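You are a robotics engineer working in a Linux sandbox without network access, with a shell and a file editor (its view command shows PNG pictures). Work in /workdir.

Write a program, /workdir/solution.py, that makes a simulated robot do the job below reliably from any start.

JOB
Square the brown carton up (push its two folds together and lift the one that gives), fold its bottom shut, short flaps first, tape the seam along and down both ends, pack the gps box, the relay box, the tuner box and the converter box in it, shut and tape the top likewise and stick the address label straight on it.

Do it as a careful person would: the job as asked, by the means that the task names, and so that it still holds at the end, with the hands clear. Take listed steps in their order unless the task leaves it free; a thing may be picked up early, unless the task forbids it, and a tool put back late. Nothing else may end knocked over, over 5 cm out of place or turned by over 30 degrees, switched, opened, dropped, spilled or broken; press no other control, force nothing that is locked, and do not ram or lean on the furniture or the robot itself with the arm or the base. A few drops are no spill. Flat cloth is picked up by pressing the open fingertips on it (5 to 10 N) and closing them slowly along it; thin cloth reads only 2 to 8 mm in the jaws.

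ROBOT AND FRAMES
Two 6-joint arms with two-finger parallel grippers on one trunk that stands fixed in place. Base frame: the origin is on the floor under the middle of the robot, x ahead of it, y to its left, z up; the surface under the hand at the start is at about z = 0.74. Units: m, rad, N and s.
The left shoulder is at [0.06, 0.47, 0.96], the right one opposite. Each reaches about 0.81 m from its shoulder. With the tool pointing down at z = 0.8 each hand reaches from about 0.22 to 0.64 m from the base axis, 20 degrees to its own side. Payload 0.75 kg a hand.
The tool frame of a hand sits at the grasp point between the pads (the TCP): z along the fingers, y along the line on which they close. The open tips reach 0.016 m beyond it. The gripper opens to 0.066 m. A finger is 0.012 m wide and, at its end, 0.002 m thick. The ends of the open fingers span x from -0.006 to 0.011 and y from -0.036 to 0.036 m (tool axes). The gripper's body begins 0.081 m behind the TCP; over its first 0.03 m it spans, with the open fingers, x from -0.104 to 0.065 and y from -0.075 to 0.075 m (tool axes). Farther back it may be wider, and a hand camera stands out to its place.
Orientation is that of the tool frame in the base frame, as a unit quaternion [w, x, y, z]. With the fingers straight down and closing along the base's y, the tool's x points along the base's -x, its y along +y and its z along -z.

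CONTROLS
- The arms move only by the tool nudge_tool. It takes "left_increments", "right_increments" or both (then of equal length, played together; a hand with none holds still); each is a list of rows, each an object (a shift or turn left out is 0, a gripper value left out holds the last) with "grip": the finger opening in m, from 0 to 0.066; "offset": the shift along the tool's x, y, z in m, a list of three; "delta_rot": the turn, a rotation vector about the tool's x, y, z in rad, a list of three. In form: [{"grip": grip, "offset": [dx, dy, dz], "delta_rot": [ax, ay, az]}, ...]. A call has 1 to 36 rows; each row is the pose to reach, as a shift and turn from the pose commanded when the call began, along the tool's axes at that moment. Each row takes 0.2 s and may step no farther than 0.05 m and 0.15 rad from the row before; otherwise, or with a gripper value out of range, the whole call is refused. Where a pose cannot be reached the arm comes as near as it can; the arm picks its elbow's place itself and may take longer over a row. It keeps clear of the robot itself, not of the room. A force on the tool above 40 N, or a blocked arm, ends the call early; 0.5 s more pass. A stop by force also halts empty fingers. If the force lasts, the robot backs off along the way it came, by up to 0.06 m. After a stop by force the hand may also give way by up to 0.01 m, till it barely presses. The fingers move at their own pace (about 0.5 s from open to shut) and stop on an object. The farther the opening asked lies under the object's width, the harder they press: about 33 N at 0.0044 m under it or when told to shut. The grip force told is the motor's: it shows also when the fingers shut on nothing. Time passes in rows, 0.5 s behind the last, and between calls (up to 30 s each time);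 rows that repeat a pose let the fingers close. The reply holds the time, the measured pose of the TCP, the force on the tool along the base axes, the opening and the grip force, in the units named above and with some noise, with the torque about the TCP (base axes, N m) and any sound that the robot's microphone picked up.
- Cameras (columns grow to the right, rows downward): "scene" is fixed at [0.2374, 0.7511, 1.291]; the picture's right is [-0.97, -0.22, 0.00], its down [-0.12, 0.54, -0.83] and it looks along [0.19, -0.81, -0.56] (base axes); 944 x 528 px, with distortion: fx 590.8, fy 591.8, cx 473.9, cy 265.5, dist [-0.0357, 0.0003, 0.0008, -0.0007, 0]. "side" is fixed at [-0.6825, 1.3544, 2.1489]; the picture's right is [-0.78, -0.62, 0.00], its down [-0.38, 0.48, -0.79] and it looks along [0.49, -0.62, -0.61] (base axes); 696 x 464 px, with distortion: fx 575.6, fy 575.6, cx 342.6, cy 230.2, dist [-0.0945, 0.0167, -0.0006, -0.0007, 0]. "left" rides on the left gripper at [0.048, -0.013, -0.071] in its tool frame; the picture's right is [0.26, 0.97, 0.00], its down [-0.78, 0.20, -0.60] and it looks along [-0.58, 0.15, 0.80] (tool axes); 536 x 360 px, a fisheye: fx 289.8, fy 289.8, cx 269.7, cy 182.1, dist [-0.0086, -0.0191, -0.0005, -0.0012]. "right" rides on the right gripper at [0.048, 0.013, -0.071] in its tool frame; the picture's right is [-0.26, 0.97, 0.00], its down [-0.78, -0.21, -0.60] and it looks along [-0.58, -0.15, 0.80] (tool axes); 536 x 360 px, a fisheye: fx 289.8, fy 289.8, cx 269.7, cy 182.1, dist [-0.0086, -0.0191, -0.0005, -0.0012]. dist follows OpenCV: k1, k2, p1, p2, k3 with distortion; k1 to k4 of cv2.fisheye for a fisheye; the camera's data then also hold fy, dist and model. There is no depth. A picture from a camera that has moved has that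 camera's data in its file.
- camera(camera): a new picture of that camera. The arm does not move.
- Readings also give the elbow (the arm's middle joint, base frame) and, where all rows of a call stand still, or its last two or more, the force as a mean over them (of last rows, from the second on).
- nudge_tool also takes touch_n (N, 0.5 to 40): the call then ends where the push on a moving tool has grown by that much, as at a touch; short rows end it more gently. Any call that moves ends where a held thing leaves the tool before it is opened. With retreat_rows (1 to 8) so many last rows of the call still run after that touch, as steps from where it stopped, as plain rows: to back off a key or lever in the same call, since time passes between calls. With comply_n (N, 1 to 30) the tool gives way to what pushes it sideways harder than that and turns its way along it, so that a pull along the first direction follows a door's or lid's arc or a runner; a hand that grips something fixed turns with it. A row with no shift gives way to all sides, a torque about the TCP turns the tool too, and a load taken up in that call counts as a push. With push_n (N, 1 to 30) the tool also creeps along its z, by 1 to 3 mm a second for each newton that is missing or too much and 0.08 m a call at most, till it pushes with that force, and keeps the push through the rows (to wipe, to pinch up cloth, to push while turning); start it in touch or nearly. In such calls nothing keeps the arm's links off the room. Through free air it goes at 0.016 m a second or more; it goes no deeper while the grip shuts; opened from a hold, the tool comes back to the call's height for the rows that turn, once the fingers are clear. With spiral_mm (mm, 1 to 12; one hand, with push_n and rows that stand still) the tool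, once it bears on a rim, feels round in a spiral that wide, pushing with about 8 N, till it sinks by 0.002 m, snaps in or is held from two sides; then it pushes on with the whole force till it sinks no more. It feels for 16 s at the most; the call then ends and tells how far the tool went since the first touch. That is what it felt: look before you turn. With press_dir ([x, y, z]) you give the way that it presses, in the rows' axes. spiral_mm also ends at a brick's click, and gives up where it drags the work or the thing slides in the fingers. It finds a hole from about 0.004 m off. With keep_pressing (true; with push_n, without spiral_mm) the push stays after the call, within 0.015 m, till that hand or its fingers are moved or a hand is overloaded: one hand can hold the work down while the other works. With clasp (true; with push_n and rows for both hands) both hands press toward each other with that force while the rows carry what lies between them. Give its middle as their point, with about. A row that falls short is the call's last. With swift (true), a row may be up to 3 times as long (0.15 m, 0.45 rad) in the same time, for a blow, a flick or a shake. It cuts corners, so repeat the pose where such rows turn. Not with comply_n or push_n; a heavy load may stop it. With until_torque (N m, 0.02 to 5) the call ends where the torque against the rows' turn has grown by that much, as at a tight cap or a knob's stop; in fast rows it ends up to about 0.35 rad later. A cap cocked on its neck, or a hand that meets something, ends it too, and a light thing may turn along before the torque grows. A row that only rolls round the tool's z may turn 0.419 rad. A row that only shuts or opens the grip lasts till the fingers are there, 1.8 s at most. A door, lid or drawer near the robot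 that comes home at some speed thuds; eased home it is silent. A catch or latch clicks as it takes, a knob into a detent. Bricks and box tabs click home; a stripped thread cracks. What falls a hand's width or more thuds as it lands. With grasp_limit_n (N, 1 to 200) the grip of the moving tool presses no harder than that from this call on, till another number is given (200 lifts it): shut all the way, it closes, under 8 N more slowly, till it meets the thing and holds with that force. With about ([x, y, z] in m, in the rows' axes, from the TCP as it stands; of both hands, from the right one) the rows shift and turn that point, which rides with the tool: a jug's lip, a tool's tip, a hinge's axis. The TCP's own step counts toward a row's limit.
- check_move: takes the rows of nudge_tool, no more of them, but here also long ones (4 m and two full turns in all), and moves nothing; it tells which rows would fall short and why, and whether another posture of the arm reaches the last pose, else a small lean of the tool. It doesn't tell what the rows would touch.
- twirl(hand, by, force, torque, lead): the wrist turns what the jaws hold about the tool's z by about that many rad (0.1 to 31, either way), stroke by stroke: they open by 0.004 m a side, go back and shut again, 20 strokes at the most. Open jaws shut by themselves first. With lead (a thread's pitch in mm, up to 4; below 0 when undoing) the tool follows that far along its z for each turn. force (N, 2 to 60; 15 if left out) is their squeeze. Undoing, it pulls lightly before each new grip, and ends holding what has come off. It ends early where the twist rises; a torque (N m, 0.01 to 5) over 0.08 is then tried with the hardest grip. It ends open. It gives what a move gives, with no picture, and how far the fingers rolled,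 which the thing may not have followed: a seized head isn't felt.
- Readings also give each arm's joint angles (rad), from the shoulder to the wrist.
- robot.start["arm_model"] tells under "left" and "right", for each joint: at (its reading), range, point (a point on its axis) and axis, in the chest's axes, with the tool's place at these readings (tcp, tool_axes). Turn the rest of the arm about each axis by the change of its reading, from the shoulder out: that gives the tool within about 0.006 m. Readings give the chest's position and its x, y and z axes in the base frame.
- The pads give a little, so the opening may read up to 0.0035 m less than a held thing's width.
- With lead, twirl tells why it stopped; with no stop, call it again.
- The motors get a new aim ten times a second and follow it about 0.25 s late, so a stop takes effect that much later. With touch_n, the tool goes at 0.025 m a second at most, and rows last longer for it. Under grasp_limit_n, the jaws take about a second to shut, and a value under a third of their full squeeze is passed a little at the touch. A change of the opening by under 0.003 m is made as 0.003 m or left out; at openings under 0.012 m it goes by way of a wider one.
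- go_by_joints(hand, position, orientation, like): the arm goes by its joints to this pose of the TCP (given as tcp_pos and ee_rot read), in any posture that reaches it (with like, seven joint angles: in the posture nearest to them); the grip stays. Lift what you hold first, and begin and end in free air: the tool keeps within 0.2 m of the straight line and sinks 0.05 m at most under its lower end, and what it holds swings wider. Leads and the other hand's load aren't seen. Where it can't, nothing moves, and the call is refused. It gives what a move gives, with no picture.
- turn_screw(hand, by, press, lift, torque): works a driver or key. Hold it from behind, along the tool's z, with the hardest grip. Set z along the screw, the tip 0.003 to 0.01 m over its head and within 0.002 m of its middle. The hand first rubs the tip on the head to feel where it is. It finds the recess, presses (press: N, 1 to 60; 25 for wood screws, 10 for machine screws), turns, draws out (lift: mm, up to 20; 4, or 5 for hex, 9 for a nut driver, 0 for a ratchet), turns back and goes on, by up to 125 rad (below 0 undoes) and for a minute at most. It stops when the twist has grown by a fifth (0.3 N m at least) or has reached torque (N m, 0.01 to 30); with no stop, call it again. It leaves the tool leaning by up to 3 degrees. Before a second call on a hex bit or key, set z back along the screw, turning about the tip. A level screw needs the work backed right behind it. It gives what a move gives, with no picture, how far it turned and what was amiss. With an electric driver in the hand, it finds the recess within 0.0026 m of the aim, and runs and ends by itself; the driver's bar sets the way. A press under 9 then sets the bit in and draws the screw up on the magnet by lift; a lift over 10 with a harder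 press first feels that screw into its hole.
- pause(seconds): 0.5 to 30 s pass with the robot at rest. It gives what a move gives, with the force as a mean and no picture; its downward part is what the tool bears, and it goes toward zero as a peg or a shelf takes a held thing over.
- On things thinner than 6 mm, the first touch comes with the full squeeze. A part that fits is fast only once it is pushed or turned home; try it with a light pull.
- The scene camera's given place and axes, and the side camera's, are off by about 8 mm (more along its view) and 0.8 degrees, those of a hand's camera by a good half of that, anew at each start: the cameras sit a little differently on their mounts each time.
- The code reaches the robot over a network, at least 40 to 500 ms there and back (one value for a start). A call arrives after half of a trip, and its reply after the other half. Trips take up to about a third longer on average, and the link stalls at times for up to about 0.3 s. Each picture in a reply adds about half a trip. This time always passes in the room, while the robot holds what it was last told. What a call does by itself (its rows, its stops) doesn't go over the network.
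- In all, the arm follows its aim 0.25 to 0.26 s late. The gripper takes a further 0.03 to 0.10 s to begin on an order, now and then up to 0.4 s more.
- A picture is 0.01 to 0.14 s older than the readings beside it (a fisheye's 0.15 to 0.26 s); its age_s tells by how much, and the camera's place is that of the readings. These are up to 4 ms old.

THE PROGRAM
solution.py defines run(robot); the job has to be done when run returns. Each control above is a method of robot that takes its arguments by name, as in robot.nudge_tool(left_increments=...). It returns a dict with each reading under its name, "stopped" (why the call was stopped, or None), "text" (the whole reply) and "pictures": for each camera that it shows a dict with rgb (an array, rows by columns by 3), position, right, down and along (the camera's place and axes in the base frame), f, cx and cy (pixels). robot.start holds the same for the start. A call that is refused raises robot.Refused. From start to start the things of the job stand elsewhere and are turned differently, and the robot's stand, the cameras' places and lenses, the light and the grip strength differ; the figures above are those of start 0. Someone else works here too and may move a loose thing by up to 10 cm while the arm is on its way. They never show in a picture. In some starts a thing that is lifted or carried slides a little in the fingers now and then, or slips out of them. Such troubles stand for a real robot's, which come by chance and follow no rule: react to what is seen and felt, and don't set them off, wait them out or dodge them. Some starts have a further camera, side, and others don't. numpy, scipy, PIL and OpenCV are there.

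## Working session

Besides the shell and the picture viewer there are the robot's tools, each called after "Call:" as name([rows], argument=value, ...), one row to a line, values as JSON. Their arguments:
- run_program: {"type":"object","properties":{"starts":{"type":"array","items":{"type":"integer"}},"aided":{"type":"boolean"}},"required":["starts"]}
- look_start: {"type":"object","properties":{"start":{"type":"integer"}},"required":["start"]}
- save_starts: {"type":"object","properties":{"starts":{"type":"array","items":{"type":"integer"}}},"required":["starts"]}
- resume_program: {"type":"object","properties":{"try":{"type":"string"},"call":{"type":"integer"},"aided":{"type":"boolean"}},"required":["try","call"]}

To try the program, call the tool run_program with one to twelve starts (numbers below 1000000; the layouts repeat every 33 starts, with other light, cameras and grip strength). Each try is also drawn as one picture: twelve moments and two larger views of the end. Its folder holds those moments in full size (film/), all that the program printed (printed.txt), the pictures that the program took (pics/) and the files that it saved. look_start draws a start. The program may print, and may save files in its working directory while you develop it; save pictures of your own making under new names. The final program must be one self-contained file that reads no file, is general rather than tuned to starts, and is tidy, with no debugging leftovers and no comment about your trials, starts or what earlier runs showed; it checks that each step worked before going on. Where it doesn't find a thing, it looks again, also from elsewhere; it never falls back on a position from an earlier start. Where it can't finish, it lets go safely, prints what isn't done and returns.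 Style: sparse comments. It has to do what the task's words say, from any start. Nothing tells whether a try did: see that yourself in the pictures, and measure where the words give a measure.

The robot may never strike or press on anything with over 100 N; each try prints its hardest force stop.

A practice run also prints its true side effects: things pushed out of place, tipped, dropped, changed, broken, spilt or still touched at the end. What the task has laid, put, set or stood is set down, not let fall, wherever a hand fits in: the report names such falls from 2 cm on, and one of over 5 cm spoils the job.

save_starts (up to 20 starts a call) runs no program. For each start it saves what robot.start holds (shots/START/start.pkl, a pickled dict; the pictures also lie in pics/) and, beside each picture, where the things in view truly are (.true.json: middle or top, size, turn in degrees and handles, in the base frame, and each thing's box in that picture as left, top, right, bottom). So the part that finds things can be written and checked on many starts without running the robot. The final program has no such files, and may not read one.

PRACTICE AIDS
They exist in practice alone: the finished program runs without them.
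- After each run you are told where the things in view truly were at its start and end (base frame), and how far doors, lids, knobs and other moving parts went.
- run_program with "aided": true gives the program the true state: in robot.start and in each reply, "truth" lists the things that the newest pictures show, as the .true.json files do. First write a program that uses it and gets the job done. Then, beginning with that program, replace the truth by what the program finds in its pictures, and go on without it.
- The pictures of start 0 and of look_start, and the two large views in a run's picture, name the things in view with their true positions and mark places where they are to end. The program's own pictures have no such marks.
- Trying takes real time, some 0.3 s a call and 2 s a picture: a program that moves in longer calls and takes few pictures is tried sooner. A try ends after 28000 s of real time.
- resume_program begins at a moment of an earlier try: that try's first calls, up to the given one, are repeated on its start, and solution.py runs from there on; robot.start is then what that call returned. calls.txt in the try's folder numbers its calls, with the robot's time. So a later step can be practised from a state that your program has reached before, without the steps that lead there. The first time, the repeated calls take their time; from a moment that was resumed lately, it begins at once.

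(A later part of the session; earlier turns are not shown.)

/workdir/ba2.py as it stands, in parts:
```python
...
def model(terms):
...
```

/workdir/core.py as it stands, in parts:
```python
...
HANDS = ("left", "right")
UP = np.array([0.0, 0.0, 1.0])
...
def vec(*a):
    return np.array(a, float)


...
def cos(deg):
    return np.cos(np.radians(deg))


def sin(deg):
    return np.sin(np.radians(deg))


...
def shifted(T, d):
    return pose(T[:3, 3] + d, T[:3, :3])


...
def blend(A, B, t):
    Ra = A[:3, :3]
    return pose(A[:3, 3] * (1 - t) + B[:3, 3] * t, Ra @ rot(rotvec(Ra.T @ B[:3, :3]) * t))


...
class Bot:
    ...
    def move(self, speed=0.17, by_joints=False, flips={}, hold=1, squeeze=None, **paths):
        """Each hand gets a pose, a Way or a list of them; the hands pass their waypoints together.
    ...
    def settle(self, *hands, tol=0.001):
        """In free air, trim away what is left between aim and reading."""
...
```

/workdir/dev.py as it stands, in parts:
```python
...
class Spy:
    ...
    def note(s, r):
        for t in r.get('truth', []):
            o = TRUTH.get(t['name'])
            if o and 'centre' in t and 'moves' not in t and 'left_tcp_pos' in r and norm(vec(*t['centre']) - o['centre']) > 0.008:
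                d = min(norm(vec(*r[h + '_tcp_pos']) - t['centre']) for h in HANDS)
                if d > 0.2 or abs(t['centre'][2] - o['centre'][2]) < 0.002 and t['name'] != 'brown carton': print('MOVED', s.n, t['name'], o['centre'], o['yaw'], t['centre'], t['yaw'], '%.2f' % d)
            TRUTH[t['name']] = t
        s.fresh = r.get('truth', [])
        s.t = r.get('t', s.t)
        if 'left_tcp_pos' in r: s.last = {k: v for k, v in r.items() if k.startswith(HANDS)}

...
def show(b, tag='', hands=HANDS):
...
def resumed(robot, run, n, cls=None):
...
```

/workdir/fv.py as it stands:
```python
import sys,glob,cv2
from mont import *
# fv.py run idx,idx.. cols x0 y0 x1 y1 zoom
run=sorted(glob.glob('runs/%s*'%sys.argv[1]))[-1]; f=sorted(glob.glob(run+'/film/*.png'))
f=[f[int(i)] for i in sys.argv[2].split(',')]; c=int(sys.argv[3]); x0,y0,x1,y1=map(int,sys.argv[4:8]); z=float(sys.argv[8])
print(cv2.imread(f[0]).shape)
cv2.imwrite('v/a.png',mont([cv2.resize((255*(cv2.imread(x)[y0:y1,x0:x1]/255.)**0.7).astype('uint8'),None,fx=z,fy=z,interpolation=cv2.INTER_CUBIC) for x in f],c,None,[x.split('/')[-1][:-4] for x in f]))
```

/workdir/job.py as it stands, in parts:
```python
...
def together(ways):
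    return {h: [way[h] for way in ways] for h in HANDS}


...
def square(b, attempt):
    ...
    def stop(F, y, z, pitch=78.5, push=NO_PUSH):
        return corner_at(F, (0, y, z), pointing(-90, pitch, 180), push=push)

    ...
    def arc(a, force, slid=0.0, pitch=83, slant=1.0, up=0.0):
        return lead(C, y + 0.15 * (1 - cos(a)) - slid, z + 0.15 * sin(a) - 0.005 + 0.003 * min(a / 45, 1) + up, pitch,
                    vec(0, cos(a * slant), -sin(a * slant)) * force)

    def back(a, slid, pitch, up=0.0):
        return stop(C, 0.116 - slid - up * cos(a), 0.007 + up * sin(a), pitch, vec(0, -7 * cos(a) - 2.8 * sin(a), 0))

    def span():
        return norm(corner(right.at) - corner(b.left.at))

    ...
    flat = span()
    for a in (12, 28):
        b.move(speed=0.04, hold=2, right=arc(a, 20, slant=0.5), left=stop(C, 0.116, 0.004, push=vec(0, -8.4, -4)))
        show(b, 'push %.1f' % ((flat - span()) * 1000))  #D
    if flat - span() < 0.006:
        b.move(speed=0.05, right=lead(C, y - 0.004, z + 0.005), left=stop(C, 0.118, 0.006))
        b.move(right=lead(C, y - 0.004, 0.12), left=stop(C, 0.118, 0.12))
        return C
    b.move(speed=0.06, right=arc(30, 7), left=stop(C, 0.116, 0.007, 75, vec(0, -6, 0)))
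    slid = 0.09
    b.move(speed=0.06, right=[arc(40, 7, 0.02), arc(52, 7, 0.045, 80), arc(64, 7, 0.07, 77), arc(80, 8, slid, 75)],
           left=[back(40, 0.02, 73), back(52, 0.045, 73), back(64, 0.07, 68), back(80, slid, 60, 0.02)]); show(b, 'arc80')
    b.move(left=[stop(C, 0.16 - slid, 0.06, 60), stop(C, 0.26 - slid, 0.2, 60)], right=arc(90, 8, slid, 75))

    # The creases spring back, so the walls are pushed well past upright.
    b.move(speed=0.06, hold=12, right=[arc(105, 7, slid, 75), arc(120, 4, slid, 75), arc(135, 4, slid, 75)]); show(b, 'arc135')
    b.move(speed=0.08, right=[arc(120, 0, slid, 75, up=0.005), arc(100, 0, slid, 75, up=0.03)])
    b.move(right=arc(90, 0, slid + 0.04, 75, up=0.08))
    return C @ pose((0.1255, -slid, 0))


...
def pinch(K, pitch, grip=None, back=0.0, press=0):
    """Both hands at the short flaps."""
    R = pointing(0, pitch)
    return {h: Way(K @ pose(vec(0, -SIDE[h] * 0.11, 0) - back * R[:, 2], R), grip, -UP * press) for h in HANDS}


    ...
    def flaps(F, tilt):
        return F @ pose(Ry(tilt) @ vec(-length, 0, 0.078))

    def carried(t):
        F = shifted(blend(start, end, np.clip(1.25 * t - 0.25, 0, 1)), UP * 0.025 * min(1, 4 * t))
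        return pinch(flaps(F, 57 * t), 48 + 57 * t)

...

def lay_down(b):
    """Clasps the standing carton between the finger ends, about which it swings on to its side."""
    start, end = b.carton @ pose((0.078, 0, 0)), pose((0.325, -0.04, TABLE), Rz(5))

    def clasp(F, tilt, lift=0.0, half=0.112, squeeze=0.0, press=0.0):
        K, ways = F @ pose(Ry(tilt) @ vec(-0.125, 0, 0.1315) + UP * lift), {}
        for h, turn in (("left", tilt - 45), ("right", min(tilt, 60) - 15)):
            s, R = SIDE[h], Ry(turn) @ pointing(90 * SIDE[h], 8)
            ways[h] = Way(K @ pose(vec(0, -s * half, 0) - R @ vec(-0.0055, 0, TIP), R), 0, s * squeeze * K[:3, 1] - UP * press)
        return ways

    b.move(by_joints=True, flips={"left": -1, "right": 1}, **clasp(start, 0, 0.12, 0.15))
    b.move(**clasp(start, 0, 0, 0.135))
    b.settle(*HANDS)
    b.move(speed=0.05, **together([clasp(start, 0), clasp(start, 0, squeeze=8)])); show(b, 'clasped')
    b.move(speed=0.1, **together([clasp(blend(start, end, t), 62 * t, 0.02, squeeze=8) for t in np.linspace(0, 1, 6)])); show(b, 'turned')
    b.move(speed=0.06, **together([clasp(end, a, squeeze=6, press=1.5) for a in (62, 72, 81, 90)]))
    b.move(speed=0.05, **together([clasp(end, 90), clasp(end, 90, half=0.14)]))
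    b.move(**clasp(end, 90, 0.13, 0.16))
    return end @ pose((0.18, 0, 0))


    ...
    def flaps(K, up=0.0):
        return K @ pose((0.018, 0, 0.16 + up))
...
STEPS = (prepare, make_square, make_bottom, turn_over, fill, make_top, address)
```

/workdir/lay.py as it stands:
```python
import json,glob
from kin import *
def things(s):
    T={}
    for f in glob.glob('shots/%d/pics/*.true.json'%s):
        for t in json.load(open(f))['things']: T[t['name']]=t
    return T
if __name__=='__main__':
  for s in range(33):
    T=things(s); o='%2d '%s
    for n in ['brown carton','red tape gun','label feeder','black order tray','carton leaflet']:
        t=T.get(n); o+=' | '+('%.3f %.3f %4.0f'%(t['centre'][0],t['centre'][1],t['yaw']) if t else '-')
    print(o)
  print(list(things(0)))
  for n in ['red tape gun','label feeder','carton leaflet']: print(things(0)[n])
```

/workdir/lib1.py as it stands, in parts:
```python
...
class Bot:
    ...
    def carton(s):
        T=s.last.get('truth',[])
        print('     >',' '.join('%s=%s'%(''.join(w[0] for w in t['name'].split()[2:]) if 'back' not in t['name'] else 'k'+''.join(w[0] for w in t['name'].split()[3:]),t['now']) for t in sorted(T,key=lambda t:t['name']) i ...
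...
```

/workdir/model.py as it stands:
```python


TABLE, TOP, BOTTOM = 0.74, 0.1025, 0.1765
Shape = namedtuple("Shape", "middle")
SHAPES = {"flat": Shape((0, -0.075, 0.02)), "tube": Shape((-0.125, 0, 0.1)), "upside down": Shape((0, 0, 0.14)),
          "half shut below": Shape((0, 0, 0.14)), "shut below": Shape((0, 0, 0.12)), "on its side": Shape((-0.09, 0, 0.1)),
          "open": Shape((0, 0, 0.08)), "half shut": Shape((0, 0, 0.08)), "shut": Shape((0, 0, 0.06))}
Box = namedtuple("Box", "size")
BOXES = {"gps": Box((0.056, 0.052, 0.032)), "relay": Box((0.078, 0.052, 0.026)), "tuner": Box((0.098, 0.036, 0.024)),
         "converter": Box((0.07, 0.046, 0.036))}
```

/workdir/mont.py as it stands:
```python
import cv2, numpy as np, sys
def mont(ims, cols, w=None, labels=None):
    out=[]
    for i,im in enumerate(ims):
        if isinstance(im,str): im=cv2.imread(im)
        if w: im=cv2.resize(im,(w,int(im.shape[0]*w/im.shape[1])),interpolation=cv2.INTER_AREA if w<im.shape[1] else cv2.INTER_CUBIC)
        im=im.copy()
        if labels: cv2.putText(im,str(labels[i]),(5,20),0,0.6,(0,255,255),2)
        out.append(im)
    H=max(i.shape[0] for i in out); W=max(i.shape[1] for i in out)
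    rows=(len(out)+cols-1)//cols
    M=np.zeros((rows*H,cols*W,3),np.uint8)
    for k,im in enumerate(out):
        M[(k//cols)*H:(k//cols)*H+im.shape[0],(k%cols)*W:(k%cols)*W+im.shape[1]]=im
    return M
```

Call:
run_program(starts=[34], aided=true)

```text
start 34: the program ran to its end; ended at 139 s after 97 calls; force stops 0; side effects: pc tray was pushed out of place; picture: runs/114_start34/film.png
truly, at the start (base frame, m): brown carton middle [0.462, 0.041, 0.742], turned -86.0 degrees; gps box middle [0.508, 0.296, 0.76], turned 106.0 degrees; brown carton inside top [0.418, 0.038, 0.818], turned -86.0 degrees; relay box middle [0.475, 0.381, 0.757], turned 106.0 degrees; tuner box middle [0.39, 0.26, 0.756], turned 106.0 degrees; converter box middle [0.358, 0.347, 0.762], turned 106.0 degrees; address label middle [0.334, -0.519, 0.815], turned -104.0 degrees; brown carton back bottom flap middle [0.385, -0.115, 0.751], turned to 0.0 degrees (shut 90.0, open 0.0); brown carton front bottom flap middle [0.373, 0.034, 0.742], turned to 0.0 degrees (shut 90.0, open 0.0); brown carton left bottom flap middle [0.375, 0.07, 0.748], turned to 0.0 degrees (shut 90.0, open 0.0); brown carton right bottom flap middle [0.392, -0.15, 0.744], turned to -0.0 degrees (shut 90.0, open 0.0); black order tray middle [0.43, 0.321, 0.747], turned 106.0 degrees; brown carton back wall middle [0.474, -0.108, 0.751], turned to 178.0 degrees (shut 90.0, open 0.0); brown carton left wall middle [0.459, 0.076, 0.748], turned to 2.0 degrees (shut 90.0, open 0.0); brown carton left top flap middle [0.544, 0.083, 0.748], turned to 0.0 degrees (shut 90.0, open 0.0); brown carton back top flap middle [0.562, -0.101, 0.751], turned to 0.0 degrees (shut 90.0, open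 0.0)
truly, at the end (base frame, m): brown carton middle [0.464, 0.165, 0.767], turned -87.0 degrees; gps box middle [0.509, 0.245, 0.76], turned 108.0 degrees; brown carton inside top [0.421, 0.145, 0.842], turned -87.0 degrees; relay box middle [0.488, 0.32, 0.757], turned 104.0 degrees; tuner box middle [0.398, 0.209, 0.756], turned 98.0 degrees; converter box middle [0.37, 0.291, 0.762], turned 104.0 degrees; address label middle [0.334, -0.519, 0.815], turned -104.0 degrees; brown carton back wall middle [0.472, 0.018, 0.803], turned to 154.3 degrees (shut 90.0, open 0.0); brown carton back top flap middle [0.56, 0.022, 0.803], turned to -0.5 degrees (shut 90.0, open 0.0); brown carton back bottom flap middle [0.383, 0.014, 0.803], turned to 0.2 degrees (shut 90.0, open 0.0); brown carton right bottom flap middle [0.388, -0.019, 0.758], turned to 1.0 degrees (shut 90.0, open 0.0); brown carton left wall middle [0.463, 0.199, 0.813], turned to 25.7 degrees (shut 90.0, open 0.0); brown carton left top flap middle [0.548, 0.203, 0.813], turned to -0.8 degrees (shut 90.0, open 0.0); brown carton left bottom flap middle [0.378, 0.195, 0.813], turned to -0.4 degrees (shut 90.0, open 0.0); black order tray middle [0.441, 0.262, 0.747], turned 104.0 degrees; brown carton front top flap middle [0.553, 0.17, 0.768], turned to 0.9 degrees (shut 90.0, open 0.0)
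truly, parts that move: brown carton back bottom flap turns from 90 (shut) to 0 (open) degrees: 0 at the start, 0 to 0.2 on the way, 0.2 at the end; brown carton front bottom flap turns from 90 (shut) to 0 (open) degrees: 0 at the start, 0 to 6.4 on the way, 0.9 at the end; brown carton left bottom flap turns from 90 (shut) to 0 (open) degrees: 0 at the start, -5 to 0.7 on the way, -0.4 at the end; brown carton right bottom flap turns from 90 (shut) to 0 (open) degrees: -0 at the start, -0 to 1 on the way, 1 at the end; brown carton back wall turns from 90 (shut) to 0 (open) degrees: 178 at the start, 96.4 to 178 on the way, 154.3 at the end; brown carton left wall turns from 90 (shut) to 0 (open) degrees: 2 at the start, 2 to 83.6 on the way, 25.7 at the end; brown carton left top flap turns from 90 (shut) to 0 (open) degrees: 0 at the start, -1.4 to 0 on the way, -0.8 at the end; brown carton back top flap turns from 90 (shut) to 0 (open) degrees: 0 at the start, -0.5 to 0 on the way, -0.5 at the end
511, 0.771] -89.0 [0.601, -0.506, 0.75] -91.0 0.39
MOVED 24 folded teal t-shirt [0.601, -0.506, 0.75] -91.0 [0.593, -0.511, 0.771] -89.0 0.37
MOVED 24 folded teal t-shirt [0.593, -0.511, 0.771] -89.0 [0.601, -0.506, 0.75] -91.0 0.39
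MOVED 35 folded teal t-shirt [0.601, -0.506, 0.75] -91.0 [0.593, -0.511, 0.771] -89.0 0.35
MOVED 35 folded teal t-shirt [0.593, -0.511, 0.771] -89.0 [0.601, -0.506, 0.75] -91.0 0.37
MOVED 36 folded teal t-shirt [0.601, -0.506, 0.75] -91.0 [0.593, -0.511, 0.771] -89.0 0.35
MOVED 36 folded teal t-shirt [0.593, -0.511, 0.771] -89.0 [0.601, -0.506, 0.75] -91.0 0.37
inliers 4146
prepared [42 t43] l1,0,0 F-4,2,-2 r0,0,0 F-4,-1,-2 | lw=2 462,41,742 y-86 t0
== prepare [42 t43] l1,0,0 F-4,2,-2 r0,0,0 F-4,-1,-2 |
dragged [49 t59] l1,0,0 F0,0,-3 r-3,1,0 F4,4,-2 | 455,66,742 y-87 t0
close up [61 t70] l-1,-5,0 F-1,2,12 r1,-3,-1 F-3,-5,1 | 453,80,742 y-86 t0
   height 5.1 over 1.3
push 2.5 [67 t80] l-6,-13,0 F-2,15,10 r2,-6,-4 F-1,-19,1 | lw=13 455,88,742 y-86 t0
push 12.7 [68 t82] l-6,-12,0 F-2,15,9 r3,-8,-5 F0,-16,5 | lbf=1 lw=30 456,87,742 y-86 t0
arc80 [70 t87] l-2,-6,5 F5,2,-4 r-4,9,1 F-4,-7,8 | lw=84 460,-12,751 y-85 t5
MOVED 71 brown carton [0.46, -0.012, 0.751] -85.0 [0.491, 0.133, 0.755] -90.0 0.23
arc135 [72 t95] l0,0,-3 F0,0,-1 r-6,9,6 F-6,-4,0 | fbf=1 ftf=1 lbf=0 lw=22 rbf=1 491,133,755 y-90 t7
seen flat [78 t106] l1,-1,0 F0,0,-2 r0,0,0 F4,3,2 |
close up [85 t117] l-3,18,-19 F-4,-2,33 r-9,13,-1 F-4,-12,3 | fbf=6 ftf=3 lbf=-4 ltf=-1 497,127,750 y-88 t4
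   height 4.1 over 2.2
push 4.8 [93 t129] l-7,12,-19 F-4,9,26 r4,-17,-15 F-2,-15,6 | fbf=0 ftf=1 lbf=-1 lw=37 498,132,749 y-88 t4
push 45.8 [94 t132] l2,14,-4 F3,3,8 r38,-52,-9 F-1,-4,0 | fbf=1 lbf=0 lw=66 485,127,749 y-93 t4
MOVED 96 gps box [0.501, 0.305, 0.76] 111.0 [0.509, 0.245, 0.76] 108.0 0.08
MOVED 96 relay box [0.476, 0.382, 0.757] 106.0 [0.488, 0.32, 0.757] 104.0 0.15
MOVED 96 tuner box [0.39, 0.268, 0.756] 101.0 [0.398, 0.209, 0.756] 98.0 0.10
MOVED 96 converter box [0.359, 0.348, 0.762] 106.0 [0.37, 0.291, 0.762] 104.0 0.17
MOVED 96 black order tray [0.431, 0.322, 0.747] 106.0 [0.441, 0.262, 0.747] 104.0 0.11
arc80 [96 t136] l3,6,-1 F5,0,-4 r2,4,13 F-5,-6,0 | lw=83 496,45,762 y-87 t7
MOVED 97 brown carton [0.496, 0.045, 0.762] -87.0 [0.464, 0.165, 0.767] -87.0 0.24
['419,run', '1155,run', '1120,make_square', '659,advance', '1120,<lambda>', '786,square', '283,move', '301,leg', '181,follow', '176,need'] <run_path>.Failed: the right hand cannot reach [ 0.496 -0.008  0.887]
```

```bash
cd /workdir && cat runs/044_start34/printed.txt | cut -c1-150 | head -16; sed -n '/^def square/,/^def /p' runs/044_start34/solution.py | diff - <(sed -n '/^def square/,/^def /p' st1.py); cat /tmp/dry_all.txt | cut -c1-200; ls runs/114_start34/film
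```

```text
down [13 t22] l lag[ 3 -2 -1] F[-6  7 22] r lag[ 1 -2 -2] F[-1  1  4] | lw=2 [0.411, 0.049, 0.742] y-89.0 t0
close up [14 t24] l lag[-2 -3 -1] F[ 0  2 13] r lag[ 0 -4 -1] F[-3 -6  2] | lw=2 [0.41, 0.062, 0.742] y-88.0 t0
table [15 t25] l lag[-1 -2  0] F[-1  1 14] r lag[-2 -3 -1] F[-2 -1  8] | lw=2 [0.41, 0.061, 0.743] y-88.0 t0
preload [19 t30] l lag[-5 -7  0] F[-1  4 16] r lag[-9 10  2] F[ 4 -3 -2] | lw=2 [0.411, 0.065, 0.742] y-89.0 t0
0.0048197985484057515
push 20 2.2 [21 t35] l lag[ -7 -11   0] F[-5 15 13] r lag[ 1 -4  0] F[  1 -17  -2] | lw=11 [0.412, 0.07, 0.742] y-89.0 t0
push 20 10.7 [22 t37] l lag[ -7 -11   0] F[-3 17 12] r lag[ 1 -5 -1] F[  0 -18   4] | lw=29 [0.412, 0.069, 0.742] y-89.0 t0
arc30 [23 t39] l lag[-7 -7  2] F[ 3  6 -3] r lag[0 0 0] F[ 0 -7  1] | lw=30 [0.412, 0.065, 0.742] y-89.0 t0
arc64 [24 t41] l lag[-6 -7  0] F[-4 11  2] r lag[-2  6  4] F[ 2 -4  5] | lw=63 [0.413, -0.006, 0.743] y-89.0 t1
arc80 [25 t42] l lag[-1 -2  5] F[ 4  2 -4] r lag[-3  6  0] F[-2 -5  6] | lw=86 [0.411, -0.033, 0.751] y-87.0 t5
left away [26 t45] l lag[0 0 1] F[ 1  1 -2] r lag[-4  5  0] F[-2 -3 10] | lw=90 [0.409, -0.029, 0.742] y-86.0 t0
arc120 [27 t48] l lag[0 0 0] F[ 1 -1 -1] r lag[-1  0  0] F[-4 -2  5] | lw=122 [0.409, -0.029, 0.742] y-86.0 t0
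arc135 [28 t51] l lag[-1  0 -1] F[2 0 0] r lag[-7  6 -2] F[-3 -5  8] | lw=135 [0.415, -0.03, 0.742] y-86.0 t0
off [29 t54] l lag[-1  0 -2] F[ 1  0 -1] r lag[1 0 4] F[4 2 0] | lw=85 [0.41, -0.031, 0.742] y-86.0 t0
by [32 t64] l lag[-2  1 -2] F[ 0 -1  1] r lag[-1  0 -1] F[ 4  1 -2] | lw=85 [0.41, -0.031, 0.742] y-86.0 t0
/ 3)
37c37
< def clasp(K, phi, half, f=0.0, lean=35):
---
> def both(ways): return {h: [w[h] for w in ways] for h in HANDS}
00_0s.png
01_12s.png
02_25s.png
03_30s.png
04_52s.png
05_64s.png
06_75s.png
07_89s.png
08_104s.png
09_111s.png
10_127s.png
11_139s.png
```

```bash
cd /workdir && cat /tmp/dry_all.txt | cut -c1-200; python3 - <<'E'
s=open('/workdir/job.py').read()
a=s.index("    def back(a, slid, pitch, up=0.0):"); e=s.index("    def span():")
s=s[:a]+'''    def back(a, force, slid, pitch, up=0.0):
        return stop(C, 0.116 - slid - up * cos(a), 0.007 + up * sin(a), pitch, vec(0, -force, 0))

'''+s[e:]
a=s.index("    b.move(speed=0.06, right=arc(30, 7), left="); e=s.index("    b.move(speed=0.08, right=[arc(120, 0, slid")
s=s[:a]+'''    slid = 0.09
    b.move(speed=0.06, right=[arc(30, 7), arc(40, 7, 0.03), arc(50, 7, 0.06, 80), arc(60, 8, slid, 77), arc(72, 12, slid, 75), arc(84, 17, slid, 75)],
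           left=[back(30, 6, 0, 75), back(40, 7, 0.03, 73), back(50, 7, 0.06, 73), back(60, 7, slid, 70), back(72, 6, slid, 64, 0.005),
                 back(84, 4, slid, 57, 0.02)]); show(b, 'arc84')

    # From here the table's friction holds the carton. The creases spring back, so the walls go well past upright.
    b.move(speed=0.1, left=stop(C, 0.15 - slid, 0.05, 57), right=arc(96, 17, slid, 75)); show(b, 'arc96')
    b.move(left=stop(C, 0.26 - slid, 0.2, 57))
    b.move(speed=0.06, hold=12, right=[arc(108, 11, slid, 75), arc(120, 6, slid, 75), arc(135, 4, slid, 75)]); show(b, 'arc135')
'''+s[e:]
open('/workdir/job.py','w').write(s)
s=open('/workdir/dev.py').read()
s=s.replace("if o and 'centre' in t and","if o and 'shirt' not in t['name'] and 'towel' not in t['name'] and 'cloth' not in t['name'] and 'centre' in t and")
open('/workdir/dev.py','w').write(s)
E
cat > go <<'E'
#!/bin/bash
# go            -> whole job;   go RUN CALL 'python code' -> resume
if [ -z "$1" ]; then cat > main.py <<X
@safe
def run(robot):
    b = Bot(Spy(robot))
    for step in STEPS[:${N:-99}]: step(b); show(b, '== ' + step.__name__)
X
else cat > main.py <<X
@safe
def run(robot):
    b = resumed(robot, '$1', $2)
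    $3
    for step in STEPS[${4:-99}:${N:-99}]: step(b); show(b, '== ' + step.__name__)
X
fi
./mk see.py cal.py model.py ${EYES:-aid.py} job.py main.py
E
chmod +x go; ./go 114 42 pass 1; python3 dry.py 114:42
```

```text
0 t681 l M13.8@667 q5 2.34@37 r M13.3@585 q5 2.63@286 ymin -0.59@610
1 t683 l M13.8@670 q5 2.28@128 r M14.3@78 q5 2.63@285 ymin -0.51@19
2 t105 l M14.1@43 q5 2.79@37 r M11.9@78 q5 2.50@102 ymin -0.51@19
   ['419,run', '1155,run', '1124,make_bottom', '659,advance', '1124,<lambda>', '817,stand_up', '283,move', '301,leg', '181,follow', '176,need'] sol.Failed: the left hand can <- pinched 0.0 0.0 [84 t10
3 t685 l M13.8@671 q5 2.34@37 r M13.3@589 q5 2.63@286 ymin -0.59@614
4 t688 l M13.8@674 q5 2.81@37 r M13.3@592 q5 2.63@286 ymin -0.57@618
5 t685 l M13.8@671 q5 2.28@128 r M13.4@78 q5 2.63@285 ymin -0.54@614
6 t677 l M13.8@663 q5 2.28@116 r M13.9@66 q5 2.63@273 ymin -0.52@605
7 t681 l M13.8@667 q5 2.50@37 r M13.3@585 q5 2.63@285 ymin -0.51@19
8 t686 l M13.8@672 q5 2.28@128 r M13.6@78 q5 2.63@285 ymin -0.52@257
9 t690 l M13.8@676 q5 2.29@49 r M13.6@78 q5 2.63@285 ymin -0.51@19
10 t686 l M13.8@672 q5 2.47@37 r M13.4@78 q5 2.63@285 ymin -0.55@615
11 t682 l M13.8@669 q5 2.28@127 r M13.3@585 q5 2.63@285 ymin -0.56@611
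12 t678 l M13.8@664 q5 2.28@116 r M13.3@579 q5 2.63@273 ymin -0.55@246
13 t686 l M13.8@672 q5 2.39@37 r M13.3@590 q5 2.63@285 ymin -0.56@615
14 t686 l M13.8@672 q5 2.28@128 r M13.3@589 q5 2.63@286 ymin -0.59@258
15 t104 l M13.4@42 q5 2.42@37 r M12.5@77 q5 2.35@101 ymin -0.51@19
   ['419,run', '1155,run', '1124,make_bottom', '659,advance', '1124,<lambda>', '817,stand_up', '283,move', '301,leg', '181,follow', '176,need'] sol.Failed: the left hand can <- pinched 0.0 0.0 [84 t10
16 t690 l M13.8@676 q5 2.28@128 r M13.7@78 q5 2.63@285 ymin -0.51@19
17 t686 l M13.8@672 q5 2.28@127 r M13.3@588 q5 2.63@285 ymin -0.55@614
18 t681 l M13.8@667 q5 2.28@127 r M13.3@585 q5 2.63@285 ymin -0.54@611
19 t687 l M13.8@673 q5 2.28@128 r M13.4@78 q5 2.63@285 ymin -0.55@617
20 t685 l M13.8@671 q5 2.28@128 r M13.3@588 q5 2.63@284 ymin -0.56@614
21 t688 l M13.8@674 q5 2.61@37 r M13.3@593 q5 2.63@285 ymin -0.55@618
22 t689 l M13.8@676 q5 2.55@37 r M13.6@79 q5 2.63@285 ymin -0.53@198
23 t685 l M13.8@671 q5 2.89@37 r M13.3@586 q5 2.63@286 ymin -0.55@199
24 t685 l M13.8@672 q5 2.28@128 r M13.3@589 q5 2.63@285 ymin -0.55@615
25 t688 l M13.8@674 q5 2.53@37 r M13.5@78 q5 2.63@286 ymin -0.54@618
26 t682 l M13.8@668 q5 2.28@128 r M13.8@78 q5 2.63@285 ymin -0.52@257
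27 t688 l M13.8@674 q5 2.36@405 r M13.3@592 q5 2.63@285 ymin -0.54@198
28 t683 l M13.8@670 q5 2.61@37 r M13.3@587 q5 2.63@286 ymin -0.59@258
29 t683 l M13.8@669 q5 2.28@127 r M13.4@77 q5 2.63@285 ymin -0.54@257
30 t685 l M14.0@416 q5 2.67@37 r M13.3@588 q5 2.63@286 ymin -0.58@193
31 t685 l M13.8@671 q5 2.28@129 r M13.5@79 q5 2.63@286 ymin -0.54@199
32 t685 l M13.8@671 q5 2.28@128 r M13.4@78 q5 2.63@285 ymin -0.54@257
114:42 t649 l M13.8@635 q5 2.25@92 r M14.3@42 q5 2.67@249 ymin -0.51@577
```

```bash
cd /workdir && python3 - <<'E'
s=open('/workdir/job.py').read()
s=s.replace("    slid = 0.09\n","    slid = np.clip(C[1, 3] + 0.045, 0, 0.12)\n")
s=s.replace("arc(40, 7, 0.03), arc(50, 7, 0.06, 80)","arc(40, 7, slid / 3), arc(50, 7, slid / 1.5, 80)").replace("back(40, 7, 0.03, 73), back(50, 7, 0.06, 73)","back(40, 7, slid / 3, 73), back(50, 7, slid / 1.5, 73)")
open('/workdir/job.py','w').write(s)
E
./go; python3 dry.py 2 15 | cut -c1-200; ./go 114 42 pass 1
```

```text
2 t350 l M14.1@43 q5 2.79@37 r M13.4@80 q5 2.63@288 ymin -0.62@260
   ['419,run', '1156,run', '1137,fill', '1043,pack', '283,move', '298,leg', '176,need'] sol.Failed: the left hand cannot reach [ 0.393 -0.061  0.977] <- gps w 46.0 [205 t348] l4
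15 t691 l M13.8@677 q5 2.42@37 r M13.6@78 q5 2.63@287 ymin -0.65@259
```

Call:
resume_program(try="114_start34", call=42, aided=true)

```text
start 34: the program ran to its end; ended at 131 s after 50 calls; force stops 0; side effects: none; picture: runs/115_start34/film.png
truly, at the start (base frame, m): brown carton middle [0.462, 0.041, 0.742], turned -86.0 degrees; gps box middle [0.508, 0.296, 0.76], turned 106.0 degrees; brown carton inside top [0.418, 0.038, 0.818], turned -86.0 degrees; relay box middle [0.475, 0.381, 0.757], turned 106.0 degrees; tuner box middle [0.39, 0.26, 0.756], turned 106.0 degrees; converter box middle [0.358, 0.347, 0.762], turned 106.0 degrees; address label middle [0.334, -0.519, 0.815], turned -104.0 degrees; brown carton back bottom flap middle [0.385, -0.115, 0.751], turned to 0.0 degrees (shut 90.0, open 0.0); brown carton front bottom flap middle [0.373, 0.034, 0.742], turned to 0.0 degrees (shut 90.0, open 0.0); brown carton left bottom flap middle [0.375, 0.07, 0.748], turned to 0.0 degrees (shut 90.0, open 0.0); brown carton right bottom flap middle [0.392, -0.15, 0.744], turned to -0.0 degrees (shut 90.0, open 0.0); black order tray middle [0.43, 0.321, 0.747], turned 106.0 degrees; brown carton back wall middle [0.474, -0.108, 0.751], turned to 178.0 degrees (shut 90.0, open 0.0); brown carton left wall middle [0.459, 0.076, 0.748], turned to 2.0 degrees (shut 90.0, open 0.0); brown carton left top flap middle [0.544, 0.083, 0.748], turned to 0.0 degrees (shut 90.0, open 0.0); brown carton back top flap middle [0.562, -0.101, 0.751], turned to 0.0 degrees (shut 90.0, open 0.0)
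truly, at the end (base frame, m): brown carton middle [0.344, -0.108, 0.742], turned -55.0 degrees; gps box middle [0.508, 0.296, 0.76], turned 106.0 degrees; brown carton inside top [0.308, -0.133, 0.818], turned -55.0 degrees; relay box middle [0.475, 0.381, 0.757], turned 106.0 degrees; tuner box middle [0.39, 0.26, 0.756], turned 106.0 degrees; converter box middle [0.358, 0.347, 0.762], turned 106.0 degrees; address label middle [0.334, -0.519, 0.815], turned -104.0 degrees; brown carton back bottom flap middle [0.281, -0.173, 0.895], turned to -0.5 degrees (shut 90.0, open 0.0); brown carton back wall middle [0.354, -0.122, 0.894], turned to 96.6 degrees (shut 90.0, open 0.0); brown carton back top flap middle [0.427, -0.071, 0.894], turned to 0.2 degrees (shut 90.0, open 0.0); brown carton left top flap middle [0.355, 0.025, 0.818], turned to 0.0 degrees (shut 90.0, open 0.0); brown carton right bottom flap middle [0.344, -0.255, 0.818], turned to -0.2 degrees (shut 90.0, open 0.0); brown carton left wall middle [0.285, -0.023, 0.818], turned to 83.4 degrees (shut 90.0, open 0.0); brown carton right wall middle [0.413, -0.207, 0.818], turned to 83.4 degrees (shut 90.0, open 0.0); brown carton left bottom flap middle [0.215, -0.072, 0.818], turned to 0.2 degrees (shut 90.0, open 0.0); brown carton right top flap middle [0.483, -0.158, 0.818], turned to -0.0 degrees (shut 90.0, open 0.0)
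truly, parts that move: brown carton back bottom flap turns from 90 (shut) to 0 (open) degrees: 0 at the start, -0.6 to 0.1 on the way, -0.5 at the end; brown carton front bottom flap turns from 90 (shut) to 0 (open) degrees: 0 at the start, 0 to 0.1 on the way, 0.1 at the end; brown carton left bottom flap turns from 90 (shut) to 0 (open) degrees: 0 at the start, -0.5 to 1.4 on the way, 0.2 at the end; brown carton right bottom flap turns from 90 (shut) to 0 (open) degrees: -0 at the start, -0.5 to 0.7 on the way, -0.2 at the end; brown carton back wall turns from 90 (shut) to 0 (open) degrees: 178 at the start, 45 to 178 on the way, 96.6 at the end; brown carton left wall turns from 90 (shut) to 0 (open) degrees: 2 at the start, 2 to 135 on the way, 83.4 at the end; brown carton left top flap turns from 90 (shut) to 0 (open) degrees: 0 at the start, 0 to 0 on the way, 0 at the end; brown carton back top flap turns from 90 (shut) to 0 (open) degrees: 0 at the start, 0 to 0.2 on the way, 0.2 at the end
dragged [49 t54] l1,1,0 F0,0,-2 r-3,2,0 F4,3,-3 | lw=2 453,63,742 y-86 t0
close up [61 t65] l0,-4,0 F0,3,12 r1,-3,-1 F-4,-6,2 | 451,77,742 y-86 t0
   height 5.7 over 1.3
push 1.6 [67 t75] l-6,-12,0 F-2,15,12 r1,-5,-3 F0,-19,0 | lw=13 453,84,742 y-86 t0
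push 11.4 [68 t77] l-6,-12,0 F-1,15,14 r2,-7,-4 F2,-16,4 | lw=30
arc84 [69 t82] l1,-2,3 F4,2,-5 r-5,12,2 F-3,-6,17 | lw=88 457,-35,752 y-85 t6
arc96 [70 t84] l0,1,0 F4,-2,-3 r-5,9,0 F-2,-2,18 | lw=95 456,-35,742 y-85 t0
arc135 [72 t91] l0,0,-1 F2,-1,-1 r-9,9,-2 F-5,-5,6 | lw=135 461,-37,742 y-85 t0
MOVED 73 brown carton [0.461, -0.037, 0.742] -85.0 [0.457, -0.023, 0.742] -84.0 0.22
seen tube [78 t102] l1,0,-1 F0,0,-2 r1,0,1 F4,3,2 | lw=85 457,-23,742 y-84 t0
== make_square [78 t102] l1,0,-1 F0,0,-2 r1,0,1 F4,3,2 |
pinched 2.7 2.7 [83 t113] l-1,0,1 F-1,4,2 r-1,2,1 F-2,-2,2 | lbf=1 lw=89 rbf=1 459,-27,742 y-84 t0
carried [84 t118] l1,0,4 F4,-10,2 r-1,2,1 F-3,-3,-3 | rbf=-0 281,-147,868 y-55 t57
MOVED 88 brown carton [0.405, -0.058, 0.826] -54.0 [0.356, -0.098, 0.76] -55.0 0.30
MOVED 89 brown carton [0.356, -0.098, 0.76] -55.0 [0.344, -0.108, 0.742] -55.0 0.38
seen tube [92 t131] l0,0,2 F4,-5,3 r-2,1,0 F2,3,2 | lbf=0 lw=83 344,-108,742 y-55 t0
['419,run', '1157,run', '1125,make_bottom', '659,advance', '1125,<lambda>', '813,stand_up', '283,move', '298,leg', '176,need'] <run_path>.Failed: the left hand cannot reach [ 0.155 -0.117  0.97 ]
```

```bash
cd /workdir && grep -v "^left\|^right" runs/084_start34/printed.txt | cut -c1-150 | head -8; sed -n '/^def stand_up/,/^def /p' runs/084_start34/solution.py | tail -16; sed -n '82,89p' runs/115_start34/calls.txt | cut -c1-200; python3 fv.py 115 7,8,9,10 2 100 50 540 350 1
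```

```text
pinched [59 t70] l-2,-1,1 F-1,2,4 r-1,-1,-1 F-2,-4,1 | lbf=2 lw=89 411,-33,742 y-86 t0
carried [60 t74] l1,0,3 F4,-7,0 r1,1,0 F-4,-2,-3 | lbf=1 lw=90 rbf=-1 280,-148,869 y-56 t57
foot [61 t76] l1,0,1 F3,-9,5 r0,2,0 F-1,0,3 | lbf=0 lw=91 rbf=-0 280,-149,844 y-56 t58
half [62 t78] l5,2,-2 F2,-8,6 r0,1,0 F-5,-3,2 | lw=89 306,-129,852 y-54 t68
rolled [63 t80] l1,-2,3 F5,-7,2 r0,1,2 F-6,-4,-2 | lw=90 348,-99,866 y-55 t88
stands [65 t83] l0,0,1 F-4,7,-2 r1,-1,0 F4,3,1 | lw=89 352,-95,866 y-55 t90
by [67 t89] l0,-1,1 F2,-3,0 r0,1,0 F-8,-1,-1 |
shorts in [68 t94] l1,-2,4 F3,-5,3 r6,-6,3 F-5,10,-2 | fbf=-1 lbf=150 lw=87 rbf=148 347,-88,867 y-54 t90
    P0 = at(F0, 0)
    b.move(right=shifted(b.right.goal, vec(0, -0.1, 0.1)))
    b.move(by_joints=True, **pinch(shifted(P0, UP * 0.1), p0, 0.05, 0.07))
    b.move(**both([pinch(P0, p0, None, 0.05)])); b.settle(*HANDS)
    b.move(speed=0.08, **pinch(P0, p0))
    b.move(hold=5, squeeze=20, **pinch(P0, p0, 0)); show(b, 'pinched')
    def carried(t):
        return pinch(at(shifted(blend(F0, F1, np.clip(1.25 * t - 0.25, 0, 1)), UP * 0.025 * min(1, 4 * t)), (p1 - p0) * t), p0 + (p1 - p0) * t)
    b.move(speed=0.1, **both([carried(t) for t in np.arange(1, 9) / 8])); show(b, 'carried')
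    P1 = at(F1, 90); foot = at(F1, p1 - p0)
    b.move(speed=0.04, **pinch(foot, p1, press=3)); show(b, 'foot')
    b.move(speed=0.06, squeeze=2, **both([pinch(blend(foot, P1, 0.4), p1 - 3, press=3)])); show(b, 'half')
    b.move(speed=0.06, **both([pinch(P1, 92, press=2)])); show(b, 'rolled')
    b.move(hold=3, squeeze=200, **pinch(P1, 85, 0.04))
    b.move(**pinch(P1, 70, 0.04, 0.05)); show(b, 'stands')
def finger(B, p, R, side=0.0, grip=0, push=NO_PUSH):
82 109.7 s nudge_tool
83 113.1 s nudge_tool
84 117.8 s nudge_tool
85 119.6 s nudge_tool
86 123.0 s nudge_tool
87 124.6 s nudge_tool
88 126.0 s nudge_tool
89 129.8 s nudge_tool
(400, 640, 3)
```

View /workdir/v/a.png

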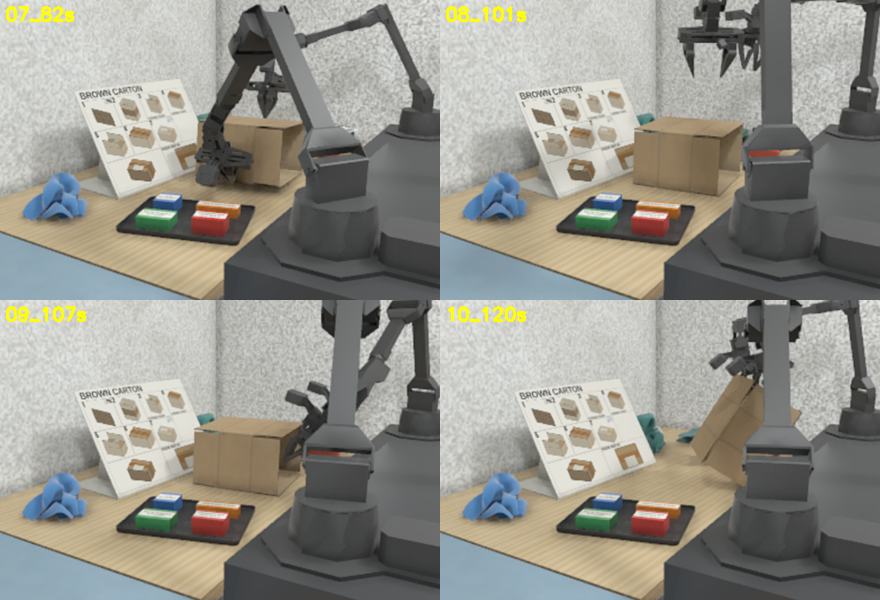

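```bash
cd /workdir && python3 - <<'E'
s=open('/workdir/job.py').read()
a=s.index("    def carried(t):\n        F = shifted(blend(start, end"); e=s.index("def lay_down(b):")
s=s[:a]+'''    def carried(t):
        F = shifted(blend(start, end, np.clip(1.25 * t - 0.25, 0, 1)), UP * 0.025 * min(1, 4 * t))
        return pinch(flaps(F, (105 - low) * t), low + (105 - low) * t)

    # The flatter the hands begin, the farther they can turn it; near the robot its platform is in their way.
    lying = flaps(start, 0)
    low = np.interp(lying[0, 3] - 0.11 * abs(lying[1, 0]), (0.28, 0.32), (46, 31))
    b.move(by_joints=True, **pinch(shifted(lying, UP * 0.1), 48, 0.05, 0.07))
    b.move(**pinch(lying, 48, back=0.05))
    b.settle(*HANDS)
    b.move(speed=0.08, **together([pinch(lying, 48, back=0.01), pinch(lying, low)]))
    b.move(hold=5, squeeze=20, **pinch(lying, low, 0)); show(b, 'pinched %.1f %.1f low %d' % (b.left.width * 1000, b.right.width * 1000, low))
    b.move(speed=0.1, **together([carried(t) for t in np.arange(1, 9) / 8])); show(b, 'carried')
    b.move(speed=0.04, **pinch(flaps(end, 105 - low), 105, press=4)); show(b, 'foot')
    b.move(speed=0.06, squeeze=8, **together([pinch(flaps(end, tilt), pitch, press=4) for tilt, pitch in
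                                               zip(np.linspace(105 - low, 90, 4), (105, 104, 100, 94))])); show(b, 'rolled')
    b.move(**pinch(flaps(end, 90), 92))
    b.move(hold=3, squeeze=200, **pinch(flaps(end, 90), 88, 0.04))
    b.move(**pinch(flaps(end, 90), 70, back=0.06))
    return goal


'''+s[e:]
open('/workdir/job.py','w').write(s)
E
./go 115 78 pass 2; python3 dry.py 115:78
```

```text
115:78 t591 l M13.8@577 q5 2.32@216 r M13.3@493 q5 2.67@190 ymin -0.51@519
```

Call:
resume_program(try="115_start34", call=78, aided=true)

```text
start 34: the program ran to its end; ended at 285 s after 85 calls; force stops 0; side effects: none; picture: runs/116_start34/film.png
truly, at the start (base frame, m): brown carton middle [0.462, 0.041, 0.742], turned -86.0 degrees; gps box middle [0.508, 0.296, 0.76], turned 106.0 degrees; brown carton inside top [0.418, 0.038, 0.818], turned -86.0 degrees; relay box middle [0.475, 0.381, 0.757], turned 106.0 degrees; tuner box middle [0.39, 0.26, 0.756], turned 106.0 degrees; converter box middle [0.358, 0.347, 0.762], turned 106.0 degrees; address label middle [0.334, -0.519, 0.815], turned -104.0 degrees; brown carton back bottom flap middle [0.385, -0.115, 0.751], turned to 0.0 degrees (shut 90.0, open 0.0); brown carton front bottom flap middle [0.373, 0.034, 0.742], turned to 0.0 degrees (shut 90.0, open 0.0); brown carton left bottom flap middle [0.375, 0.07, 0.748], turned to 0.0 degrees (shut 90.0, open 0.0); brown carton right bottom flap middle [0.392, -0.15, 0.744], turned to -0.0 degrees (shut 90.0, open 0.0); black order tray middle [0.43, 0.321, 0.747], turned 106.0 degrees; brown carton back wall middle [0.474, -0.108, 0.751], turned to 178.0 degrees (shut 90.0, open 0.0); brown carton left wall middle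 [0.459, 0.076, 0.748], turned to 2.0 degrees (shut 90.0, open 0.0); brown carton left top flap middle [0.544, 0.083, 0.748], turned to 0.0 degrees (shut 90.0, open 0.0); brown carton back top flap middle [0.562, -0.101, 0.751], turned to 0.0 degrees (shut 90.0, open 0.0)
truly, at the end (base frame, m): brown carton middle [0.344, -0.107, 0.866], turned -52.0 degrees; gps box middle [0.508, 0.296, 0.76], turned 106.0 degrees; brown carton inside top [0.405, -0.06, 0.911], turned -52.0 degrees; relay box middle [0.475, 0.381, 0.757], turned 106.0 degrees; tuner box middle [0.39, 0.26, 0.756], turned 106.0 degrees; converter box middle [0.358, 0.347, 0.762], turned 106.0 degrees; address label middle [0.334, -0.519, 0.815], turned -104.0 degrees; brown carton left bottom flap middle [0.36, 0.0, 0.913], turned to 90.3 degrees (shut 90.0, open 0.0); brown carton back bottom flap middle [0.434, -0.034, 0.917], turned to 90.3 degrees (shut 90.0, open 0.0); brown carton left wall middle [0.336, 0.03, 0.866], turned to 91.2 degrees (shut 90.0, open 0.0); brown carton back wall middle [0.464, -0.01, 0.866], turned to 88.8 degrees (shut 90.0, open 0.0); brown carton front bottom flap middle [0.375, -0.084, 0.917], turned to 90.3 degrees (shut 90.0, open 0.0); red tape gun middle [0.43, -0.296, 0.769], turned -3.0 degrees; brown carton right bottom flap middle [0.448, -0.117, 0.913], turned to 90.5 degrees (shut 90.0, open 0.0); brown carton right wall middle [0.472, -0.147, 0.866], turned to 91.2 degrees (shut 90.0, open 0.0); brown carton left top flap middle [0.336, 0.03, 0.782], turned to 0.0 degrees (shut 90.0, open 0.0)
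truly, parts that move: brown carton back bottom flap turns from 90 (shut) to 0 (open) degrees: 0 at the start, -0.6 to 90.4 on the way, 90.3 at the end; brown carton front bottom flap turns from 90 (shut) to 0 (open) degrees: 0 at the start, -0.4 to 90.4 on the way, 90.3 at the end; brown carton left bottom flap turns from 90 (shut) to 0 (open) degrees: 0 at the start, -1.2 to 148.3 on the way, 90.3 at the end; brown carton right bottom flap turns from 90 (shut) to 0 (open) degrees: -0 at the start, -0.4 to 149.4 on the way, 90.5 at the end; brown carton back wall turns from 90 (shut) to 0 (open) degrees: 178 at the start, 45 to 178 on the way, 88.8 at the end; brown carton left wall turns from 90 (shut) to 0 (open) degrees: 2 at the start, 2 to 135 on the way, 91.2 at the end; brown carton left top flap turns from 90 (shut) to 0 (open) degrees: 0 at the start, 0 to 0 on the way, 0 at the end; brown carton back top flap turns from 90 (shut) to 0 (open) degrees: 0 at the start, 0 to 5.3 on the way, 2.1 at the end
bf=149 339,-110,866 y-54 t90
seen half shut below [103 t165] l1,0,0 F-3,4,-3 r-1,1,0 F2,2,2 | kbf=-1 lbf=90 lw=92 rbf=91 340,-110,866 y-53 t90
90 [110 t178] l1,0,1 F0,-1,13 r-1,1,2 F1,1,10 | kbf=90 fbf=90 lw=91 rbf=90 349,-103,866 y-52 t90
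held 1.0 [114 t187] l0,-1,1 F-2,2,16 r-3,2,-2 F-6,-1,-1 | ftf=3 347,-105,866 y-52 t90
seen shut below [117 t192] l0,-1,1 F-2,2,16 r1,-1,-2 F0,1,0 | ktf=5
gripped 22.2 [128 t208] l-1,-1,1 F-1,-1,15 r1,2,1 F-2,-1,5 |
gun up [130 t215] l-2,-1,1 F-1,1,17 r0,0,2 F2,0,-7 |
   held off [  2.   1. -10.] [-0.  2.  1.]
at wall [134 t219] r1,0,-1 F0,0,-2 |
   roller [  -1. -138.  -39.] el 130 off [ 2. -1.  0.] [-0.  0. -0.] w21.9 [-0.24, -0.03, -0.01]
   held off [ 3. -1. -9.] [-0.  3. -0.]
EXTRA rip
on wall [138 t222] r1,0,3 F8,-4,-7 |
   roller [   6. -126.  -45.] el 128 off [ 2.  9. -7.] [-0.  2.  3.] w22.2 [-0.54, -0.52, 0.17]
EXTRA rip
up wall [139 t224] r0,-3,-3 F3,-3,-8 |
   roller [  10. -126.  -14.] el 128 off [ 3. 14. -8.] [-0.  3.  4.] w22.5 [-0.54, -0.61, 0.07]
EXTRA rip
on top [140 t229] r0,0,1 F4,1,3 |
   roller [  9. -88.  13.] el 101 off [ 1. -0. -9.] [-1.  3.  1.] w21.6 [0.32, 0.2, 0.02]
EXTRA rip, rip, rip
along [141 t232] r-2,2,2 F-1,-1,6 |
   roller [ 4. -0. 14.] el 91 off [-1. -3. -3.] [-0.  2. -1.] w21.6 [0.32, 0.42, 0.01]
EXTRA rip, rip, rip
end [145 t247] r-2,1,5 F0,-6,1 | ktf=4 346,-105,866 y-52 t90
   roller [-6. 88. 15.] el 53 off [-1.  6.  6.] [ 0. -1.  2.] w21.6 [-0.33, -0.26, 0.07]
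EXTRA rip
down [147 t253] r-7,3,8 F-2,9,-6 | 347,-105,866 y-52 t90
   roller [ -4. 125. -14.] el 33 off [ -5. -12.   4.] [ 0. -1. -4.] w22.5 [0.63, 0.5, 0.06]
EXTRA rip
down [148 t254] r-10,4,4 F-2,3,-2 |
   roller [ -4. 125. -24.] el 33 off [ -5. -12.   6.] [ 0. -1. -4.] w22.5 [0.58, 0.56, 0.09]
down [149 t256] r-10,4,3 F-2,5,-2 |
   roller [ -4. 126. -36.] el 34 off [ -5. -14.   6.] [ 0. -1. -4.] w22.5 [0.62, 0.55, 0.09]
down [150 t257] r-9,3,2 F-3,4,-2 |
   roller [ -5. 125. -44.] el 33 off [ -4. -13.   7.] [ 0. -2. -4.] w22.5 [0.57, 0.54, 0.05]
EXTRA rip
drawn [151 t259] r0,0,5 F0,8,-6 |
   roller [ -7. 137. -67.] el 43 off [ -5. -12.   7.] [ 0. -1. -4.] w22.5 [0.26, 0.26, 0.01]
cut 58 [155 t264] r3,-2,2 F0,8,-5 |
   roller [ -7. 139. -60.] el 62 off [ -5. -13.   6.] [ 0. -1. -4.] w22.5 [0.33, 0.17, -0.09]
EXTRA snap
lying [160 t282] r1,0,0 F1,0,0 | ftf=2 344,-107,866 y-52 t90
['419,run', '1161,run', '1130,make_bottom', '1016,close', '966,return_gun', '246,jump', '373,call'] Refused: it found no way there; nothing moved
```

```bash
cd /workdir && head -8 runs/116_start34/printed.txt | cut -c1-150; ls runs/116_start34/film; tail -9 runs/116_start34/calls.txt; python3 -c "
import cv2; im=cv2.imread('runs/116_start34/film.png'); print(im.shape)"
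```

```text
pinched 2.7 2.7 low 31 [84 t114] l1,-2,1 F-1,2,2 r-1,2,0 F0,0,2 | lbf=1 lw=89 457,-26,742 y-84 t0
carried [85 t119] l2,1,2 F5,-9,2 r-2,3,1 F-5,-4,-2 | 309,-129,883 y-55 t74
foot [86 t121] l2,0,-3 F3,-7,4 r-1,3,0 F2,0,9 | lbf=-1 lw=91 rbf=1 307,-131,861 y-55 t75
rolled [87 t123] l1,0,-5 F2,-4,7 r-3,4,-2 F-6,-4,6 | lw=90 rbf=0 341,-107,866 y-55 t90
seen upside down [94 t132] l1,0,0 F3,-5,2 r-2,1,0 F2,3,1 | lw=89 339,-109,866 y-54 t90
shorts in [97 t144] l1,0,4 F4,-6,0 r3,-3,2 F-7,8,0 | lbf=148 lw=93 rbf=149 339,-110,866 y-54 t90
seen half shut below [103 t165] l1,0,0 F-3,4,-3 r-1,1,0 F2,2,2 | kbf=-1 lbf=90 lw=92 rbf=91 340,-110,866 y-53 t90
90 [110 t178] l1,0,1 F0,-1,13 r-1,1,2 F1,1,10 | kbf=90 fbf=90 lw=91 rbf=90 349,-103,866 y-52 t90
00_43s.png
01_54s.png
02_70s.png
03_82s.png
04_101s.png
05_121s.png
06_138s.png
07_174s.png
08_195s.png
09_219s.png
10_260s.png
11_285s.png
154 262.6 s nudge_tool
155 263.8 s nudge_tool
156 267.0 s nudge_tool
157 271.9 s nudge_tool
158 275.5 s nudge_tool
159 276.9 s nudge_tool
160 281.9 s nudge_tool
161 283.3 s nudge_tool
162 285.3 s nudge_tool
(1000, 1280, 3)
```

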